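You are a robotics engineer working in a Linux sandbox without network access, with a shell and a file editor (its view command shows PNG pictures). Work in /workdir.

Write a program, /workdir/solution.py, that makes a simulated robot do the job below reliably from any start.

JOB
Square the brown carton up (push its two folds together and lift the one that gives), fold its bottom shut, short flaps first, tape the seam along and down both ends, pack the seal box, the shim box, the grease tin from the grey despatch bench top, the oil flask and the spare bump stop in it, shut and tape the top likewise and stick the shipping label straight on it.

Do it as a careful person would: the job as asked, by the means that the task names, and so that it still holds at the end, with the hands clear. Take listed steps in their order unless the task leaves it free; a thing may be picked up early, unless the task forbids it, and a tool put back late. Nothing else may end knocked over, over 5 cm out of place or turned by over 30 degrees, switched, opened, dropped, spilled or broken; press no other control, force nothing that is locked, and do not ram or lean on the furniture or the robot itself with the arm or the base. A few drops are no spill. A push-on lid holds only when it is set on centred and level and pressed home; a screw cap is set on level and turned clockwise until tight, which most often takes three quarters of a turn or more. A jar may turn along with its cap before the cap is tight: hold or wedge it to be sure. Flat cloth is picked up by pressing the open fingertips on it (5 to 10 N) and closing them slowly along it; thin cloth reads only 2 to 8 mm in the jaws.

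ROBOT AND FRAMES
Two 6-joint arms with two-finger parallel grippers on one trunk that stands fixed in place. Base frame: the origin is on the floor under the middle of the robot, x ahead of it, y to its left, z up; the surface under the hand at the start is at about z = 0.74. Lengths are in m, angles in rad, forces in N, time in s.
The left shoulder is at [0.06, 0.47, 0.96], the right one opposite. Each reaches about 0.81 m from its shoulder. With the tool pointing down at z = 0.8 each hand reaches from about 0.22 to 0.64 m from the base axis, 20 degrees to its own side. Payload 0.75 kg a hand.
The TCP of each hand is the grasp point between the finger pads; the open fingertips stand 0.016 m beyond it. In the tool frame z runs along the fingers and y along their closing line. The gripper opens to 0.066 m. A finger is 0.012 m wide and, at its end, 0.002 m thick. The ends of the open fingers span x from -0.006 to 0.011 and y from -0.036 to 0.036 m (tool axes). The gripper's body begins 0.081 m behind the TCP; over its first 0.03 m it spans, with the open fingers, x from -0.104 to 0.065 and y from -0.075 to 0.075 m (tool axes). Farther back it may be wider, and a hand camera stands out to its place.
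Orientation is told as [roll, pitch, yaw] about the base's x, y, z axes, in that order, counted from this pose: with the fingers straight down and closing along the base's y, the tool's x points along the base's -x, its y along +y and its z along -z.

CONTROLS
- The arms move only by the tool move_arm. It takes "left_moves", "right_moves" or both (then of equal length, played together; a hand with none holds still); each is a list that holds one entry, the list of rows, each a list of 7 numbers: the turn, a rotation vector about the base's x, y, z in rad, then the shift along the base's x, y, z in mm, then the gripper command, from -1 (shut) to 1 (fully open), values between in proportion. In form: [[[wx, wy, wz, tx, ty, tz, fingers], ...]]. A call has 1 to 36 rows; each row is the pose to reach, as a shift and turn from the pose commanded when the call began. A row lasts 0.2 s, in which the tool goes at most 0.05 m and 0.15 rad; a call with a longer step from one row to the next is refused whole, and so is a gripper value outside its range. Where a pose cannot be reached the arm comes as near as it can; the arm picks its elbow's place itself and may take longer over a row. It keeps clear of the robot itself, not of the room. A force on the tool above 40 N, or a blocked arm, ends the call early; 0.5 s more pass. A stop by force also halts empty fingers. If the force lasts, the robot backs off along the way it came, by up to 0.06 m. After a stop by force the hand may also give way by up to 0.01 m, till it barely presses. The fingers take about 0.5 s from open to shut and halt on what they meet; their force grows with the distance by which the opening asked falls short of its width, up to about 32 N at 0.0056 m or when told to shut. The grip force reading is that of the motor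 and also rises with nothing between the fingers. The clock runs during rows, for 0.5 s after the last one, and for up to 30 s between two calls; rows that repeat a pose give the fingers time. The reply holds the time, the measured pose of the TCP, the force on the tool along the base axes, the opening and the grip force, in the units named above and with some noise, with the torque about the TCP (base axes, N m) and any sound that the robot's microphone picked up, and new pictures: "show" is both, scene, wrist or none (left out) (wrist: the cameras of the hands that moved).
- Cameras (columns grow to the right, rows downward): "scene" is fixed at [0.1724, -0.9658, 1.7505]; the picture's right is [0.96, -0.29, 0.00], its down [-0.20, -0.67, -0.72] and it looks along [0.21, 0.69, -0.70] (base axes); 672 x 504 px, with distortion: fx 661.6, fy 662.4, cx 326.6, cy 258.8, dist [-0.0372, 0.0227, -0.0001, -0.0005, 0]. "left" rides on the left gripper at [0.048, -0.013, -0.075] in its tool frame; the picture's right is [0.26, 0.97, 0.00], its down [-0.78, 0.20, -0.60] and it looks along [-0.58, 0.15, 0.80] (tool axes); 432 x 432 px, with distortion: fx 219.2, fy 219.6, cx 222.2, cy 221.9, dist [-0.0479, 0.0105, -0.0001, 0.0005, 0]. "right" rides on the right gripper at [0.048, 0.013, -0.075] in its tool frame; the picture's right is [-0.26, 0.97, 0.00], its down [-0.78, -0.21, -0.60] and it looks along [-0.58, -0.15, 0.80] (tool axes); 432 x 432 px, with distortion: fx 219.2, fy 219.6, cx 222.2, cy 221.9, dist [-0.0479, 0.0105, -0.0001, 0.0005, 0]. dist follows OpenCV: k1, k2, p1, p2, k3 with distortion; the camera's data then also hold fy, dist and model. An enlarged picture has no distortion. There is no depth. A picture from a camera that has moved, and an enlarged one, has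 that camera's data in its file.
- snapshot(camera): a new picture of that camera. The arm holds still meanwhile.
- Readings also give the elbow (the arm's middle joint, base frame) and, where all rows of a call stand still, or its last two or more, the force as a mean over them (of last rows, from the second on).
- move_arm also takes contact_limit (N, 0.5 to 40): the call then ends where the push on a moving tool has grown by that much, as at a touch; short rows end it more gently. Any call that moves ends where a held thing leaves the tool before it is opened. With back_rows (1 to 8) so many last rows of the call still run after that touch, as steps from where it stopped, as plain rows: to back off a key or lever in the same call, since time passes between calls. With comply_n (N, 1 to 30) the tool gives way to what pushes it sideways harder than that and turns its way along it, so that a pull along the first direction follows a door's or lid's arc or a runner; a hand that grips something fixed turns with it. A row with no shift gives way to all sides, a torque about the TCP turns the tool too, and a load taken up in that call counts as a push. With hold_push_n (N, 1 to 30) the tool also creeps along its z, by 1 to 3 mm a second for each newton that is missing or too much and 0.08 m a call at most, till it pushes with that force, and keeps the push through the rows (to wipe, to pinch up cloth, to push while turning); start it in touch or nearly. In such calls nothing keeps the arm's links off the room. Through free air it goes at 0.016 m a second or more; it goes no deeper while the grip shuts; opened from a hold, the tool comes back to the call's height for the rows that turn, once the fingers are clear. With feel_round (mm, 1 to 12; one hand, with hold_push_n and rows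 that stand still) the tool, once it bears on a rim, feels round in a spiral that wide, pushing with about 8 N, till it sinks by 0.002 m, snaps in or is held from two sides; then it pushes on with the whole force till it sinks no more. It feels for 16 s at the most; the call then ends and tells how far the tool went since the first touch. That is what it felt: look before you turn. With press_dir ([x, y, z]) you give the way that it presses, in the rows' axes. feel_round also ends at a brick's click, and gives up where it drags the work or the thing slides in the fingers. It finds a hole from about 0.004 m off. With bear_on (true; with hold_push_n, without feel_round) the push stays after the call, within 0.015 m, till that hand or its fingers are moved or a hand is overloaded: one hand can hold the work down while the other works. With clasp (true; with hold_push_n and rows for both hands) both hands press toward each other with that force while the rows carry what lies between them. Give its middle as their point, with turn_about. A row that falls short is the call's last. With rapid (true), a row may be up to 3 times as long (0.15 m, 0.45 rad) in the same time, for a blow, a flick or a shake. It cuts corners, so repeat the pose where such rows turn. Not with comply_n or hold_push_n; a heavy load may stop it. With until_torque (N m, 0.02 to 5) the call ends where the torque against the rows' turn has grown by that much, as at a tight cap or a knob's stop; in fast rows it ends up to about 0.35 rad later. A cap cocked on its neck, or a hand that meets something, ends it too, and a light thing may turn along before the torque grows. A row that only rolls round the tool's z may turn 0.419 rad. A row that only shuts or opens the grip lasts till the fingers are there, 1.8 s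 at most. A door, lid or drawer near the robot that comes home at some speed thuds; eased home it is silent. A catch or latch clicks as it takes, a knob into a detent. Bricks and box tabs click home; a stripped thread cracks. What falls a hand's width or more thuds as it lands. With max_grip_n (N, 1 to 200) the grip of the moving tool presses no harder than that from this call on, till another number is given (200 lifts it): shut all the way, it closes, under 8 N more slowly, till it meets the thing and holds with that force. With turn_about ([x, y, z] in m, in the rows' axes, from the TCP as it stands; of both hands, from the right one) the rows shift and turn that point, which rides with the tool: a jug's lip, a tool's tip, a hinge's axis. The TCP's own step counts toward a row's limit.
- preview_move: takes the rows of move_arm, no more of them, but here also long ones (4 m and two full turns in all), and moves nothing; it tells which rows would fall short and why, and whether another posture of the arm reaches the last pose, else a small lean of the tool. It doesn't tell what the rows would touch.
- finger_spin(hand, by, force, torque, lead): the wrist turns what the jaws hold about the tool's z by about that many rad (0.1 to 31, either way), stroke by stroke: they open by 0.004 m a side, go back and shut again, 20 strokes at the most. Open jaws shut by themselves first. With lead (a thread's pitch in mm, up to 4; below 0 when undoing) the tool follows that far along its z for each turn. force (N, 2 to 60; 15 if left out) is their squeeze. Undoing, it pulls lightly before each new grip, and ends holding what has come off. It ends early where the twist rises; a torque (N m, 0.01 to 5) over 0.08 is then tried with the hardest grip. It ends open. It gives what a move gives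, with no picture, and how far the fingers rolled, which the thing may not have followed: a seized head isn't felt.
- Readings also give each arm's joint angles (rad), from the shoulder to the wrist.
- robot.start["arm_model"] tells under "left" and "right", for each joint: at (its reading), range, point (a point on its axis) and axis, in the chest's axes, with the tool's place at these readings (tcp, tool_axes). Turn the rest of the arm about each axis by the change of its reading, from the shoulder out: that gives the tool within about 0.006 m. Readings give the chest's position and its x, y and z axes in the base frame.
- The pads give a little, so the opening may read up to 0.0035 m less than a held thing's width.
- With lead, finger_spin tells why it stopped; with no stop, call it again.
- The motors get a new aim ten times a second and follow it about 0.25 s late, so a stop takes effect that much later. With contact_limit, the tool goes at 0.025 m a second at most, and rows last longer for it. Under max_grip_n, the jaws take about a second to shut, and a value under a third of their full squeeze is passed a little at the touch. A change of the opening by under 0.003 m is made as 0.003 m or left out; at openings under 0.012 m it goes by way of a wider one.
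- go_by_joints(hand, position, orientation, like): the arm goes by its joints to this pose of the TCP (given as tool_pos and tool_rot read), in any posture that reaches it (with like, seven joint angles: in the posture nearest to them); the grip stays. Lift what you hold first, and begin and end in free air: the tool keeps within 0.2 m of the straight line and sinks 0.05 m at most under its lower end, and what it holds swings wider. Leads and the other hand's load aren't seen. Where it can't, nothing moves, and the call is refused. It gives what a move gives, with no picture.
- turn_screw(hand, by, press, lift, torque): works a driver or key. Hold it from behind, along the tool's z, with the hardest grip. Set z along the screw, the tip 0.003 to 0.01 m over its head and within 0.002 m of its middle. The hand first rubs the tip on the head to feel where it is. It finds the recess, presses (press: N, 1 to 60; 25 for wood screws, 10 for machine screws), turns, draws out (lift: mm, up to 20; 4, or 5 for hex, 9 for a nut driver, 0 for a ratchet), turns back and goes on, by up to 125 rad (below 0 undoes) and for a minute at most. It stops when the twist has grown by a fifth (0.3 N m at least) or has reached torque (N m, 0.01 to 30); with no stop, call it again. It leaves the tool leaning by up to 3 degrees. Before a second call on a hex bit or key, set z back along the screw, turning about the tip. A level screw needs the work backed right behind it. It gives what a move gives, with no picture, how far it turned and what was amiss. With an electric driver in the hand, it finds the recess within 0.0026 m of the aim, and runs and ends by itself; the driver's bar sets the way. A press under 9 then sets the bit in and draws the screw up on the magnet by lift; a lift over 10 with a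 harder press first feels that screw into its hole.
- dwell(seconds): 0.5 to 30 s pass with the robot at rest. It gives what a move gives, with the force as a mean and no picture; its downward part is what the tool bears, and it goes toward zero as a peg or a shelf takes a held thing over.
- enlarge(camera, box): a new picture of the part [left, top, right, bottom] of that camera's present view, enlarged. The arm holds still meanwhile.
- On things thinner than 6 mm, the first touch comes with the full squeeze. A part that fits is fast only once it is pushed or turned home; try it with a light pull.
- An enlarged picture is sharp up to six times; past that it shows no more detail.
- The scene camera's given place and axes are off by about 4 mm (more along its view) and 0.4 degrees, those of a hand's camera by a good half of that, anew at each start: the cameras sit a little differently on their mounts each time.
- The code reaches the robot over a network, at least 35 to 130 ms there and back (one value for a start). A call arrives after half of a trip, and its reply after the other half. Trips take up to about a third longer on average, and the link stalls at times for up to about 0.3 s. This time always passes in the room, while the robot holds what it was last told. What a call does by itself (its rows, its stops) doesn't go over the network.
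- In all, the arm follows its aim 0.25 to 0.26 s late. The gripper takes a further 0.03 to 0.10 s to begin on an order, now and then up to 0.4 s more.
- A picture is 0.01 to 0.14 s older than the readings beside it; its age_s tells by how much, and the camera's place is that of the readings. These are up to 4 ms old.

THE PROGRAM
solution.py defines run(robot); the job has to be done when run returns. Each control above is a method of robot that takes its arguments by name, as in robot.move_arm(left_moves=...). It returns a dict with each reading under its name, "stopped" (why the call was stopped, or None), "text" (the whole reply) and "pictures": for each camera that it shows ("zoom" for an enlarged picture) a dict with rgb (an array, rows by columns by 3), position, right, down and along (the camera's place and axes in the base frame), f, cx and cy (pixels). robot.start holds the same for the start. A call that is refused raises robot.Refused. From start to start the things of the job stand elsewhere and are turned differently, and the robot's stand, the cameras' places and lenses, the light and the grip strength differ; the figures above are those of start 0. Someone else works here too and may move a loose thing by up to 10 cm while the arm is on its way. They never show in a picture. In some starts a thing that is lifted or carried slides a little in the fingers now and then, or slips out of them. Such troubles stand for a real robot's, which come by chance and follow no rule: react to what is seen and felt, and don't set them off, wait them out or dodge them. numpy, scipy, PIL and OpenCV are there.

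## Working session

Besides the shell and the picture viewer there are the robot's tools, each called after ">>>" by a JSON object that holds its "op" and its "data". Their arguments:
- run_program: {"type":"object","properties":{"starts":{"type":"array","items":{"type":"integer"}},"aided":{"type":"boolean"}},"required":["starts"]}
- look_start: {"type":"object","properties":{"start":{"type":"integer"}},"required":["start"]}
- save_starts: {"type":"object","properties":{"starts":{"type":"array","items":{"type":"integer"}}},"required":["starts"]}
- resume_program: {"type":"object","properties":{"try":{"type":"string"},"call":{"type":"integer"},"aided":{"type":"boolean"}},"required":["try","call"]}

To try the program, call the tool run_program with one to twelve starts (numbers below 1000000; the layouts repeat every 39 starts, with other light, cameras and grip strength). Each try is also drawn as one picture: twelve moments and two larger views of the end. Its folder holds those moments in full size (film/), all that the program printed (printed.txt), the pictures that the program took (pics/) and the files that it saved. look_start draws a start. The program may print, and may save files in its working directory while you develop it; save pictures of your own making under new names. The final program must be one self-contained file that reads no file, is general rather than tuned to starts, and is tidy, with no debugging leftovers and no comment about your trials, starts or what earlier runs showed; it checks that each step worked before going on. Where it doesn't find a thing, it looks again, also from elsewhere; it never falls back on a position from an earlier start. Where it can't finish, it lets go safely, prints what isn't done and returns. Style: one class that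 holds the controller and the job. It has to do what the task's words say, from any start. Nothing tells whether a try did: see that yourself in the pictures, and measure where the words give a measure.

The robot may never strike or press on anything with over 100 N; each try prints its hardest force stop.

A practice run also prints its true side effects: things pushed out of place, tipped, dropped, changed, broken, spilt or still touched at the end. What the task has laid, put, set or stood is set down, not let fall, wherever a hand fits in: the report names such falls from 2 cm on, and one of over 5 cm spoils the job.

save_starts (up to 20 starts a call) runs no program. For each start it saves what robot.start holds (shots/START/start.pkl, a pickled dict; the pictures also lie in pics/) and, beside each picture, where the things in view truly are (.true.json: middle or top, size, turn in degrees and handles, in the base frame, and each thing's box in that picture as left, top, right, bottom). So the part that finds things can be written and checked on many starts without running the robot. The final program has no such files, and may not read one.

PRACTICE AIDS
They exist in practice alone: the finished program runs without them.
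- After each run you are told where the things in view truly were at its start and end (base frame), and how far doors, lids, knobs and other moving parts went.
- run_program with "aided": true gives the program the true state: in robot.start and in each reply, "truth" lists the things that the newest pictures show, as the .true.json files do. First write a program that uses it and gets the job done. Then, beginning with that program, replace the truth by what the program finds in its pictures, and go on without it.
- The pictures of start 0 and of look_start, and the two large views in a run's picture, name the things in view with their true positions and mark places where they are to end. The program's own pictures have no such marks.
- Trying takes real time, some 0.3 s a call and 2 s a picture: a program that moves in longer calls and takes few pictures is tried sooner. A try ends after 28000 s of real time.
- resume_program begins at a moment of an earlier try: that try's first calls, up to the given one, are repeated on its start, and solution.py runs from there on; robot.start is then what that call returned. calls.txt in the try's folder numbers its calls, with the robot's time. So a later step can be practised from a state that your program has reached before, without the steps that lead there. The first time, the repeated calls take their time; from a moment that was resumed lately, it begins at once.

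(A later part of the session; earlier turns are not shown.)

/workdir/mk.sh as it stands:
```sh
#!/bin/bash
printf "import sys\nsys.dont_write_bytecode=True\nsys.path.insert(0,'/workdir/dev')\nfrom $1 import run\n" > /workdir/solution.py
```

```bash
cd /workdir; ls; ls src dev; wc -l src/*; cat cfg.sh; cat sum.sh; cat dev/j.py
```

```text
cfg.sh
dev
fl.sh
log.sh
mk.sh
pics
res.sh
runs
shots
solution.py
src
start0
sum.sh
tmp
tools_montage.py
dev:
base.py
body.py
cal.pkl
cart.py
cfg.json
dry.py
dryq.py
e1.py
e10.py
e11.py
e12.py
e2.py
e3.py
e4.py
e5.py
e6.py
e7.py
e8.py
e9.py
f1.py
f10.py
f11.py
f12.py
f13.py
f14.py
f15.py
f2.py
f3.py
f4.py
f5.py
f6.py
f7.py
f8.py
f9.py
g.py
h1.py
h2.py
j.py
lab.py
m.py
mot.py
off.py
p1.py
p2.py
p3.py
p4.py
p5.py
plot.py

src:
a_geom.py
a_poses.py
b_vision.py
c_motion.py
d_look.py
e_bench.py
f_carton.py
g_tape.py
h_job.py
   364 src/a_geom.py
   215 src/a_poses.py
   245 src/b_vision.py
   190 src/c_motion.py
   197 src/d_look.py
   248 src/e_bench.py
   274 src/f_carton.py
   136 src/g_tape.py
   147 src/h_job.py
  2016 total
#!/bin/bash
echo "$1" > /workdir/dev/cfg.json; /workdir/mk.sh j
#!/bin/bash
# sum.sh run : one block per start
for d in $(ls -d /workdir/runs/$1_* | sort -V); do echo -n "== $(basename $d) "; grep -hE "CK|RECOVER|TROUBLE|END|Error|tape \[|label [-0-9N]|plan" $d/log.txt | sed "s/'attempt', //; s/'//g" | cut -c1-${2:-150} | awk '/CK/{printf "%s:%s ",$4,$5; c=1; next}{if(c)print ""; c=0; print}'; echo; done | grep -v '^$'
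from lab import *
import traceback,functools
CFG=json.load(open('/workdir/dev/cfg.json'))
TN={'label':'shipping label','tape gun':'red tape gun'}
def where(e): return [f'{x.name}' for x in traceback.extract_tb(e.__traceback__) if '_cls' in x.filename][-5:]
class J(Lab):
    verbose=False
    def call(s,name,**k):
        r=Packer.call(s,name,**k); s.n+=1; s.take(r); s.raw=r
        ex=[l[:200] for l in r['text'].split('\n') if not l.startswith(('time_s','left_','right_','chest','left joints','right joints','taken','stops so')) and name!='enlarge']
        if ex: s.p('text',*ex)
        if name=='move_arm':
            F={h:np.linalg.norm(r[h+'_force']) for h in SIDE}
            who=[x.name for x in traceback.extract_stack() if '_cls' in x.filename and x.name not in('move','play','swing','roll','call','<lambda>')][-1]
            if (s.verbose and who!='travel') or max(F.values())>30: s.st(' ',who,f'{s.span():.4f}')
            if who in CFG.get('film',[]): s.film()
            if who in CFG.get('wrist',[]): s.tag=who; s.picture('left'); s.tag=''
        return r
    def move(s,**k):
        who=[x.name for x in traceback.extract_stack() if '_cls' in x.filename and x.name not in('roll',)][-1]
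        P={h:np.reshape(k[h],(-1,4,4)) for h in SIDE if h in k}; n=max([1]+[len(p) for p in P.values()]); st=CFG.get('split',{}).get(who)
        if not st or n==1: return super().move(**k)
        for i in range(0,n,st): super().move(**{**k,**{h:p[i:i+st] for h,p in P.items()},'free':k.get('free',()) if i+st>=n else ()})
    def film(s):
        P=s.carton[:3,3]; r=CFG.get('r',.24); keep=dict(s.state); s.truth={}
        if not hasattr(s,'sc'): s.sc={k:v for k,v in s.robot.snapshot(camera='scene')['pictures']['scene'].items() if k not in('rgb','truth')}; s.n+=1
        q=apply(inverse(camera_pose(s.sc)),P); u=q[:2]/q[2]*s.sc['f']+[s.sc['cx'],s.sc['cy']]; w=r/q[2]*s.sc['f']; u=np.clip(u,w,[672-w,504-w])
        s.call('enlarge',camera='scene',box=[int(a) for a in np.r_[u-w,u+w]]); C,th,f=s.tell('   film',())
        if C is not None: s.p('      tips',*[(apply(inverse(C)@s.tool(h),FINGERTIP)*1e3).round(0) for h in SIDE])
    def locate(s,*a,**k):
        before=s.carton; s.truth={k:v for k,v in s.truth.items() if not any(w in k for w in('wall','flap','carton'))}; s.tag='locate'
        try: share=super().locate(*a,**k)
        finally:
            C,th,f=s.true_carton(); s.tag=''
            if C is not None:
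                if C[:3,2]@s.carton[:3,2]<0: C=C@pose(axes=rot(X*np.pi)); f=f[[6,5,4,7,2,1,0,3]]; th=np.pi-th
                d=difference(C,s.carton)*[1e3,1e3,1e3,57.3,57.3,57.3]; m=difference(before,s.carton)*[1e3,1e3,1e3,57.3,57.3,57.3]
                s.p('locate',s.carton[:2,3],f'{bearing(s.carton[:,0])/DEG:.0f} err',d.round(0)[[0,1,2,5]],'moved',m.round(0)[[0,1,5]],f'th {s.corner/DEG:.0f}/{th/DEG:.0f}',(s.flaps[:4]/DEG).round(0).astype(int),(f/DEG).round(0).astype(int))
        s.p(f'  share {share:.2f}'); return share
    def find_near(s,name,views,*a,**k):
        P=super().find_near(name,views,*a,**k); t=s.truth.get(TN.get(name,name))
        if P is None: s.p('find',name,'NONE',t and t['centre'])
        elif t: s.p('find',name,P[:2,3],f'{bearing(P[:,0])/DEG:.0f} err',((P[:2,3]-t['centre'][:2])*1e3).round(0),f"{wrap(bearing(P[:,0])/DEG-t['yaw']-90*(name=='label'),180):.0f}" if 'tin' not in name and 'bump' not in name else '',f"tilt {t['tilt']}" if t['tilt'] else '')
        return P
    upset=barred=jammed=False
    def note_trouble(s,e):
        s.p('RECOVER',e,where(e)); s.st(); s.upset=True
        s.count=getattr(s,'count',0)+1
        if CFG.get('fatal') and s.count>=CFG['fatal']: raise KeyboardInterrupt
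    def plan(s):
        t=time.time(); super().plan(); f=lambda P:f'({P[0,3]:.2f},{P[1,3]:.2f},{bearing(P[:,0])/DEG:.0f})'
        s.p('plan',f(s.fold_place),f(s.work_place),f(s.pack_place),f'edges {s.near_edge:.2f} {s.left_edge:.2f} fit',[round(s.misfit(w(p),("label","tape gun","board","stand"))*1e3) for w,p in ((squaring,s.fold_place),(taping,s.work_place),(packing,s.pack_place))])
    def set_down(s,hand,place):
        s.p('set_down',hand,s.held[hand][0],place[:2,3]); return super().set_down(hand,place)
    def gun_true(s,guess):
        t=s.truth['red tape gun']; hb=np.array([.1535,.0625,.029])
        def res(x):
            G=nudged(guess,x); R=G[:3,:3]
            return np.r_[(apply(G,[0,0,.029])-t['centre'])*1e3,(apply(G,[-.094,-.0165,.029])-t['handles'][0])*1e3,np.degrees(np.arccos(np.clip(R[2,2],-1,1)))-t['tilt'],
              np.degrees(wrap(np.arctan2(R[1,0],R[0,0])-DEG*t['yaw']))*np.hypot(R[0,0],R[1,0]),(2*np.abs(R[2])@hb-np.diff(t['foot_top_z'])[0])*500,x[3:]]
        return nudged(guess,least_squares(res,np.zeros(6)).x)
    def gun_note(s,tag):
        if 'red tape gun' in s.fresh:
            G=s.gun_true(s.tool('right')@s.held['right'][1]); g=inverse(G)@s.tool('right')
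            s.p(tag,'gun in hand',(difference(gun_grasp(52,-.043,.022),g)*[1e3,1e3,1e3,57.3,57.3,57.3]).round(1)); return inverse(g)
    def sight_gun(s):
        s.tag='gun'
        try: share=super().sight_gun()
        finally: s.tag=''
        g=inverse(s.held['right'][1]); T=s.tool('right')@s.held['right'][1]; e=''
        if 'red tape gun' in s.truth: G=s.gun_true(T); e=((apply(T,ROLLER)-apply(G,ROLLER))@s.carton[:3,:3]*1e3).round(0),(rotvec(T@inverse(G))@s.carton[:3,:3]/DEG).round(0)
        s.p(f'sight {share:.2f}',(difference(gun_grasp(40),g)*[1e3,1e3,1e3,57.3,57.3,57.3]).round(1),'err',e)
    def roll(s,*st,**k):
        r=super().roll(*st,**k)
        if CFG.get('rolls'): s.p('  roll',np.round(st[-1],3),'->',(r*1e3).round(0),f"o{s.opening('right'):.4f}")
        if CFG.get('rolls',0)>1: s.true_roller()
        return r
    def true_roller(s):
        s.truth={}; s.picture('scene'); C,_,_=s.true_carton()
        if C[2,2]<0: C=C@pose(axes=rot(X*np.pi))
        if C[:3,0]@s.carton[:3,0]<0: C=C@pose(axes=rot(Z*np.pi))
        G=inverse(C)@s.gun_true(s.tool('right')@s.held['right'][1])
        D=inverse(s.carton)@C
        s.p('      true roller',(apply(G,ROLLER)*1e3).round(0),'dip',round(np.degrees(np.arctan2(-G[2,0],G[0,0]))),'axle',(G[:3,2]).round(2),'carton',(D[:3,3]*1e3).round(0),f'{bearing(D[:,0])/DEG:.1f}')
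    def tape_shares(s):
        s.tag='tape'; r=super().tape_shares(); s.tag=''; s.p('tape',r); return r
    def label_turn(s):
        s.tag='label'; r=super().label_turn(); s.tag=''; t=s.truth.get('shipping label'); s.p('label',r,t and (t['centre'],t['yaw'],t['tilt'])); return r
if CFG.get('patch'): exec(compile(open(f"/workdir/dev/{CFG['patch']}.py").read(),'patch_cls','exec'))
def run(robot):
    res=CFG.get('resume'); s=J(robot,resume=res); go=not res; s.verbose=False
    try:
        for name,step,*a in s.steps():
            if go:
                s.verbose=name in CFG.get('verbose',[]); t=time.time(); s.attempt(step,*a); s.ck(name,f'real {time.time()-t:.0f}')
                if name==CFG.get('stop'): break
            go=go or name==res[1]
        s.withdraw(*SIDE); s.p('END')
    except Trouble as e: s.p('TROUBLE',e,where(e)); s.st()
    except KeyboardInterrupt: pass
    except Exception: s.p(traceback.format_exc()[-1500:])
    s.save()
```

```bash
cd /workdir; cat src/a_geom.py
```

```text
from contextlib import suppress
from itertools import islice, product

import cv2
import numpy as np
from scipy.ndimage import map_coordinates
from scipy.spatial.transform import Rotation

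X, Y, Z = np.eye(3)
DEG = np.pi / 180
CUBE = np.array(list(np.ndindex(2, 2, 2))) * 2.0 - 1
TABLE = 0.74
SIDE = {"left": 1, "right": -1}
CAMERAS = ("left", "right", "scene")
OTHER = {"left": "right", "right": "left"}
RAMP = 0.006 * np.arange(15)
JOINT_LOW = np.array([-3.05, -1.815, 0.035, -3.05, 0.2, -3.05])
JOINT_HIGH = np.array([3.05, 1.22, 3.106, 3.05, 2.199, 3.05])
STIFFNESS = np.array([50, 250, 260, 75, 250, 8.6])
TOOL_DOWN = np.diag([-1.0, 1.0, -1.0])
FINGERTIP = np.array([0.0025, 0.0, 0.016])
FINGER_EDGES = np.array([[0.0104, 0.0412, 0.004], [0.0086, 0.0332, 0.016], [-0.0017, 0.0332, 0.016], [-0.0038, 0.0332, 0.004]])
FINGER_HULL = np.array([[x, y, z] for z, xs, ys in ((0.018, (-0.004, 0.011), (-0.002, 0.005)), (-0.042, (-0.027, 0.027), (-0.002, 0.03)),
                                                    (-0.068, (-0.027, 0.027), (0, 0.03))) for x in xs for y in ys])
FINGER_BALLS = [(0.001, 0.011, 0.005), (0.004, -0.004, 0.01), (0.007, -0.024, 0.016), (0.011, -0.048, 0.022)]

# Carton: inner length and width, card thickness, and for the long and the short sides the
# crease's distance from the walls' middle and the flap's length.
LENGTH, WIDTH, CARD = 0.24, 0.17, 0.0035
CREASE, FLAP, SLOT = (0.051, 0.047), (0.085, 0.086), 0.004
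ON_FLAPS, ON_END = CREASE[0] + FLAP[0], CREASE[0] + CARD
OPEN, SHUT = np.zeros(4), np.full(4, np.pi / 2)
LABEL_Y = 0.038

# Spots inside the carton that the hands clasp it in line with, to stand it up and to turn it over.
STANDING_SPOT, TURNING_SPOT = np.array([0, 0.028, 0.02]), np.array([0, 0, -0.02])

# Each item's place in the carton, clear of the short flaps' sweep, and the hand's lean (degrees) that lets it in.
SLOTS = {"seal box": ((-0.005, -0.04, 0), 16), "shim box": ((0.08, -0.04, 0), 36), "grease tin": ((-0.005, -0.04, 0.03), 24),
         "oil flask": ((0, 0.04, 0), 10), "spare bump stop": ((0, 0.04, 0.028), 20)}

# The tape gun in its own frame (x along the handle, z along the roll's axle): its roller, and balls that cover it.
ROLLER, GUN_LEAN = np.array([0.1415, -0.05, 0.029]), 53
AT_END, AT_TOP = LENGTH / 2 + CARD + 0.012, ON_END + 0.012
GUN_BALLS = np.array([[0.036, 0.01, 0.029, 0.056], [*ROLLER, 0.028], [0.1, -0.03, 0.029, 0.03], [-0.14, -0.0165, 0.029, 0.02]])

# Ranges of hue and saturation, and the least brightness against the bench.
COLOURS = {"card": ((24, 42), (0.2, 0.52), 0.15), "tape": ((20, 35.5), (0.53, 0.84), 0.3),
           "orange": ((13, 35), (0.47, 2), 0.3), "red": ((-14, 11), (0.22, 2), 0.4), "green": ((120, 165), (0.17, 2), 0.25),
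           "blue": ((208, 236), (0.2, 2), 0.6), "grey": ((-99, 399), (-1, 0.14), 0.66)}

# Patterns of things seen from above. A part is a colour map, a weight, a shape and the holes in that shape;
# a shape is a disc (x, y, radius) or a rectangle (x, y, half length, half width).
BLANK = [("card", 1, (0, 0, 0.205, 0.136)), ("card", -0.7, (0, 0, 0.245, 0.176), (0, 0, 0.205, 0.136))]
BOARD = [("light", 4, (0.006, 0, 0.006, 0.21)), ("light", -3, (-0.006, 0, 0.006, 0.21)), ("grey", 2, (-0.006, 0, 0.006, 0.21)),
         ("light", 1, (0.04, 0, 0.04, 0.21))]


def striped_box(colour, length, width):
    box, stripe = (0, 0, length, width), (0, 0.74 * width, length, 0.26 * width)
    white, around = (0, -0.26 * width, length, 0.74 * width), (0, -0.26 * width - 0.004, length + 0.006, 0.74 * width + 0.002)
    return [(colour, 1, stripe), (colour, -1, (0, 0.74 * width, length + 0.008, 0.26 * width + 0.008), stripe),
            ("light", 0.7, white), ("light", -0.7, around, box), (colour, -1, around)]


# Things on the bench: half length, half width, height and pattern.
THINGS = {
    "seal box": (0.0375, 0.025, 0.032, striped_box("blue", 0.0375, 0.025)),
    "shim box": (0.0275, 0.02, 0.022, striped_box("red", 0.0275, 0.02)),
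    "grease tin": (0.0255, 0.0255, 0.026, [("green", 1.4, (0, 0, 0.0255), (0, 0, 0.019)), ("green", -0.6, (0, 0, 0.011)),
                                           ("green", -0.7, (0, 0, 0.031), (0, 0, 0.0255))]),
    "oil flask": (0.047, 0.022, 0.03, [("blue", 1, (-0.011, 0, 0.036, 0.022), (-0.011, 0, 0.029, 0.015)),
                                       ("blue", -0.5, (-0.011, 0, 0.028, 0.014)), ("dark", 0.3, (0.04, 0, 0.006, 0.009)),
                                       ("blue", -0.5, (-0.011, 0, 0.042, 0.028), (-0.011, 0, 0.036, 0.022))]),
    "spare bump stop": (0.022, 0.022, 0.04, [("orange", 1, (0, 0, 0.019), (0, 0, 0.007)), ("orange", -0.6, (0, 0, 0.03), (0, 0, 0.022)),
                                             ("light", -0.1, (0, 0, 0.006)), ("light", 0.1, (0, 0, 0.018), (0, 0, 0.007)),
                                             ("dark", 0.3, (0, 0, 0.006)), ("dark", -0.3, (0, 0, 0.018), (0, 0, 0.007))]),
    "label": (0.057, 0.038, 0.075, [("light", 1.3, (0, 0, 0.057, 0.038), (0, 0, 0.05, 0.031)),
                                    ("light", -1.3, (0, 0, 0.064, 0.045), (0, 0, 0.057, 0.038)),
                                    ("dark", 0.4, (0.025, 0, 0.056, 0.058), (0, 0, 0.06, 0.04))]),
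    "tape gun": (0.1535, 0.0625, 0.05, [("red", 0.5, (0.036, 0.01, 0.037)), ("red", -0.4, (0.036, 0.01, 0.05), (0.036, 0.01, 0.038)),
                                        ("red", 0.7, (-0.089, -0.0165, 0.064, 0.0105)),
                                        ("red", -0.7, (-0.093, -0.0165, 0.068, 0.018), (-0.089, -0.0165, 0.064, 0.0105))]),
}


class Trouble(Exception):
    """A step of the job cannot be finished."""


# ---------------------------------------------------------------- geometry


def rot(vector):
    return cv2.Rodrigues(np.asarray(vector, float))[0]


def rotvec(matrix):
    return Rotation.from_matrix(matrix[:3, :3]).as_rotvec()


def unit(vector):
    return np.asarray(vector, float) / np.linalg.norm(vector)


def wrap(angle, period=2 * np.pi):
    return (angle + period / 2) % period - period / 2


def heading(angle):
    return np.array([np.cos(angle), np.sin(angle), 0.0])


def bearing(vector):
    return np.arctan2(vector[1], vector[0])


def pose(position=(0, 0, 0), axes=np.eye(3)):
    result = np.eye(4)
    result[:3, :3], result[:3, 3] = axes, position
    return result


def inverse(frame):
    return pose(-frame[:3, :3].T @ frame[:3, 3], frame[:3, :3].T)


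def apply(frame, points):
    return np.asarray(points, float) @ frame[:3, :3].T + frame[:3, 3]


def shifted(frame, step):
    return pose(step) @ frame


def turned(frame, vector, about):
    return pose(about - rot(vector) @ about, rot(vector)) @ frame


def nudged(frame, change):
    """The frame shifted by change[:3] and turned in its place by change[3:]."""
    return pose(frame[:3, 3] + change[:3], rot(change[3:]) @ frame[:3, :3])


def difference(start, end):
    return np.r_[end[:3, 3] - start[:3, 3], rotvec(end[:3, :3] @ start[:3, :3].T)]


def blend(start, end, share):
    return nudged(start, difference(start, end) * share)


def axes(z, x):
    """Axes with z as given and x as near as can be to the given one."""
    z = unit(z)
    x = unit(x - z * np.dot(x, z))
    return np.c_[x, np.cross(z, x), z]


def tip_pose(point, z, x):
    """Tool pose with the middle between the fingertips at point."""
    return pose(point, axes(z, x)) @ pose(-FINGERTIP)


def slope(towards, angle):
    """Direction that runs along towards and dips by angle."""
    return np.cos(angle) * unit(towards) - np.sin(angle) * Z


# ---------------------------------------------------------------- arms


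def shoulder(hand):
    return np.array([0.06, 0.47 * SIDE[hand], 0.96])


def chain(hand, joints):
    """Tool pose, elbow and wrist for the six joint angles."""
    turn = -SIDE[hand] * Z
    upper = rot(turn * joints[0]) @ rot(Y * joints[1])
    fore = upper @ rot(Y * joints[2])
    tool = fore @ rot(turn * joints[3]) @ rot(Y * joints[4]) @ rot(turn * joints[5])
    elbow = shoulder(hand) + upper @ [0.06, 0, 0.3]
    wrist = elbow + 0.3 * fore[:, 2]
    return pose(wrist + 0.2 * tool[:, 2], tool), elbow, wrist


def forward(hand, joints):
    return chain(hand, joints)[0]


def lag(hand, joints, way):
    """How far the soft joints trail their command, by weight and by friction, when turning that way."""

    def height(angles):
        tool, elbow, wrist = chain(hand, angles)
        return 0.3 * elbow[2] + 0.3 * wrist[2] + 0.4 * tool[2, 3]

    weight = np.array([height(joints + step) - height(joints) for step in 1e-4 * np.eye(6)]) / 1e-4
    friction = np.abs(weight) * [0, 0.029, 0.022, 0.02, 0, 0] + [0.0022, 0.0028, 0.003, 0.002, 0.004, 0.002]
    return weight * [0, 0.052, 0.037, 0.1, 0.04, 0] + way * friction


def joints_for(hand, frame, near=np.zeros(6)):
    """Joint angles for a tool pose that follow on from near, and their margin (below 0: out of reach).

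    The wrist is always bent the same way, so that it never has to pass through straight.
    """
    sign = -SIDE[hand]
    wrist = frame[:3, 3] - 0.2 * frame[:3, 2] - shoulder(hand)
    upper, crook, reach = np.hypot(0.06, 0.3), np.arctan2(0.06, 0.3), np.linalg.norm(wrist)
    bend = np.arccos(np.clip((reach**2 - upper**2 - 0.09) / (0.6 * upper), -1, 1))
    lean = np.arctan2(np.hypot(*wrist[:2]), wrist[2]) - np.arctan2(0.3 * np.sin(bend), upper + 0.3 * np.cos(bend))
    rest = (rot(Z * bearing(wrist)) @ rot(Y * (lean + bend))).T @ frame[:3, :3]
    joints = np.array([sign * bearing(wrist), lean - crook, bend + crook, sign * bearing(rest[:, 2]),
                       np.arccos(np.clip(rest[2, 2], -1, 1)), sign * bearing(rest[2] * [-1, 1, 0])])
    joints[[3, 5]] = near[[3, 5]] + wrap(joints[[3, 5]] - near[[3, 5]])
    return joints, min((joints - JOINT_LOW).min(), (JOINT_HIGH - joints).min(), 10 * (0.603 - reach))


def pressed(hand, frame, force, point=FINGERTIP):
    """The pose to aim at so that the soft arm, held up at frame, pushes with this force at a point of the tool."""
    joints = joints_for(hand, frame)[0]
    levers = [apply(forward(hand, joints + step), point) - apply(frame, point) for step in 1e-4 * np.eye(6)]
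    return forward(hand, joints + np.array(levers) @ force / 1e-4 / STIFFNESS)


def leaned(hand, frame):
    """The pose, leaned about its TCP towards the shoulder as far as the arm's length asks."""
    for _ in range(45):
        if np.linalg.norm(apply(frame, -0.2 * Z) - shoulder(hand)) <= 0.585 and joints_for(hand, frame)[0][1] < 1.17:
            break
        frame = nudged(frame, np.r_[0, 0, 0, 2 * DEG * unit(np.cross(shoulder(hand) - frame[:3, 3], frame[:3, 2]))])
    return frame


def room(hand, frames):
    """The arm's least margin on a way through these poses."""
    joints, least = joints_for(hand, frames[0])
    for start, end in zip(frames, frames[1:]):
        for share in (0.25, 0.5, 0.75, 1):
            joints, margin = joints_for(hand, blend(start, end, share), joints)
            least = min(least, margin)
    return least


def easiest(hand, way, choices):
    """The first of the choices for which the arm has room on way(choice), else the one with the most room."""
    return max(choices, key=lambda choice: min(room(hand, way(choice)), 0.25))


def arm_balls(hand, joints, opening=0.066, load=()):
    """Middles and radii of balls that cover the fingers, what they hold, the hand and the forearm."""
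    tool, elbow, wrist = chain(hand, joints)
    balls = [*load, [0.052, 0, -0.08, 0.022], [-0.095, 0, -0.113, 0.028], [-0.055, 0, -0.113, 0.028],
             [-0.012, 0, -0.115, 0.034], [0, 0, -0.17, 0.034], [0, 0, -0.21, 0.042]]
    for y in (-1, 1):
        balls += [[0.0025, y * (opening / 2 + out), z, radius] for out, z, radius in FINGER_BALLS]
        balls += [[0, y * 0.062, -0.082, 0.02], [0, y * 0.025, -0.082, 0.02]]
    balls = np.array(balls)
    return np.r_[apply(tool, balls[:, :3]), np.linspace(wrist, elbow, 7)[1:]], np.r_[balls[:, 3], [0.045] * 6]


def block_gap(block, points):
    """Distances of points from a block (its frame and half sizes), below 0 inside it."""
    beyond = np.abs(apply(inverse(block[0]), points)) - block[1]
    return np.linalg.norm(np.maximum(beyond, 0), axis=-1) + np.minimum(beyond.max(axis=-1), 0)


def board(foot, half_width):
    """The block behind the face of the leaflet's board, which leans back from its foot."""
    return foot @ pose(axes=rot(Y * 36 * DEG)) @ pose([0.15, 0, 0.165]), [0.15, half_width, 0.165]


# ---------------------------------------------------------------- carton


def carton_panels(frame, corner=np.pi / 2, flaps=np.zeros(8)):
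    """Middles, axes and half sizes of the four walls, the four upper and the four lower flaps.

    The frame lies in the middle of the walls, x along the long ones and z along the creases between
    them. Each group runs -y, +x, +y, -x. Corner is the angle between the walls, 0 when flat.
    """
    across = np.array([np.cos(corner), np.sin(corner), 0.0])
    middles, turns, halves = np.zeros((12, 3)), np.zeros((12, 3, 3)), np.zeros((12, 3))
    for i in range(4):
        sign, short = (1 if i < 2 else -1), i % 2
        along, size = (sign * across, WIDTH) if short else (sign * X, LENGTH)
        foot = sign * X * LENGTH / 2 if short else -sign * across * WIDTH / 2
        out = np.array([along[1], -along[0], 0.0])
        middles[i], turns[i], halves[i] = foot + out * CARD / 2, [along, Z, out], [size / 2, CREASE[short], CARD / 2]
        for k, up in ((4 + i, Z), (8 + i, -Z)):
            cos, sin = np.cos(flaps[k - 4]), np.sin(flaps[k - 4])
            run, face = cos * up - sin * out, cos * out + sin * up
            middles[k] = foot + up * CREASE[short] + run * FLAP[short] / 2 + face * CARD / 2
            turns[k], halves[k] = [along, run, face], [size / 2 - SLOT, FLAP[short] / 2, CARD / 2]
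    return apply(frame, middles), turns @ frame[:3, :3].T, halves


def lying(fold, corner):
    """The carton's frame when it lies on a long wall whose left fold is at this frame on the bench."""
    return fold @ pose([(LENGTH + WIDTH * np.cos(corner)) / 2, 0, CARD + WIDTH / 2 * np.sin(corner)], np.c_[X, Z, -Y])


def standing(x, y, turn, height):
    return pose([x, y, TABLE + height], rot(Z * turn))


def at_height(place, height):
    return shifted(place, (TABLE + height - place[2, 3]) * Z)


def corners(boxes):
    middles, turns, halves = boxes
    return middles[:, None] + (CUBE * halves[:, None]) @ turns


def grounded(frame, corner, flaps):
    """The carton's frame, raised or lowered until the carton rests on the bench."""
    return shifted(frame, (TABLE - corners(carton_panels(frame, corner, flaps))[..., 2].min()) * Z)


def carton_block(frame, corner, flaps):
    points = corners(carton_panels(np.eye(4), corner, flaps)).reshape(-1, 3)
    return frame @ pose((points.max(axis=0) + points.min(axis=0)) / 2), np.ptp(points, axis=0) / 2


def carton_points(frame, corner=np.pi / 2, flaps=np.zeros(8)):
    """Points spread over all the carton's panels."""
    middles, turns, halves = carton_panels(frame, corner, flaps)
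    spots = np.array([[x, y, 0] for x in np.linspace(-1, 1, 7) for y in (-1, 0, 1)])
    return (middles[:, None] + (spots * halves[:, None]) @ turns).reshape(-1, 3)


def thing_block(name, place):
    """The block that a thing takes up, mirrored into the bench; the label's block is that of its feeder."""
    length, width, height, _ = THINGS[name]
    if name == "label":
        return place @ pose(0.0135 * X), np.array([0.072, 0.062, height])
    return place, np.array([length, width, height])


def tape_boxes(gun):
    """Middles, axes and half sizes of boxes that make up the gun's roll and the tape that runs to its roller."""
    frames = [gun @ pose([0.036, 0.01, 0.029], rot(Z * angle)) for angle in np.arange(6) * np.pi / 6]
    frames = np.array(frames + [gun @ pose([0.106, -0.011, 0.029], rot(-Z * 62 * DEG)), gun @ pose(ROLLER)])
    halves = [[0.0516, 0.0138, 0.024]] * 6 + [[0.052, 0.001, 0.024], [0.011, 0.011, 0.024]]
    return frames[:, :3, 3], frames[:, :3, :3].transpose(0, 2, 1), np.array(halves)


def thing_balls(name):
    """Balls that cover a thing, in its own frame."""
    length, width, height, _ = THINGS[name]
    return GUN_BALLS if name == "tape gun" else [[x * (length - width), 0, height / 2, 1.3 * width] for x in (-1, 1)]


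def beyond(aim, reached, wanted):
    """An aim on the bench, corrected by a limited part of what was missed."""
    return slid(aim, np.clip(0.8 * difference(reached, wanted)[[0, 1, 5]], [-0.02, -0.02, -0.12], [0.02, 0.02, 0.12]))


def slid(frame, change):
    """The frame shifted over the bench by change[:2] and turned about the upright by change[2]."""
    return nudged(frame, np.r_[change[:2], 0, 0, 0, change[2]])
```

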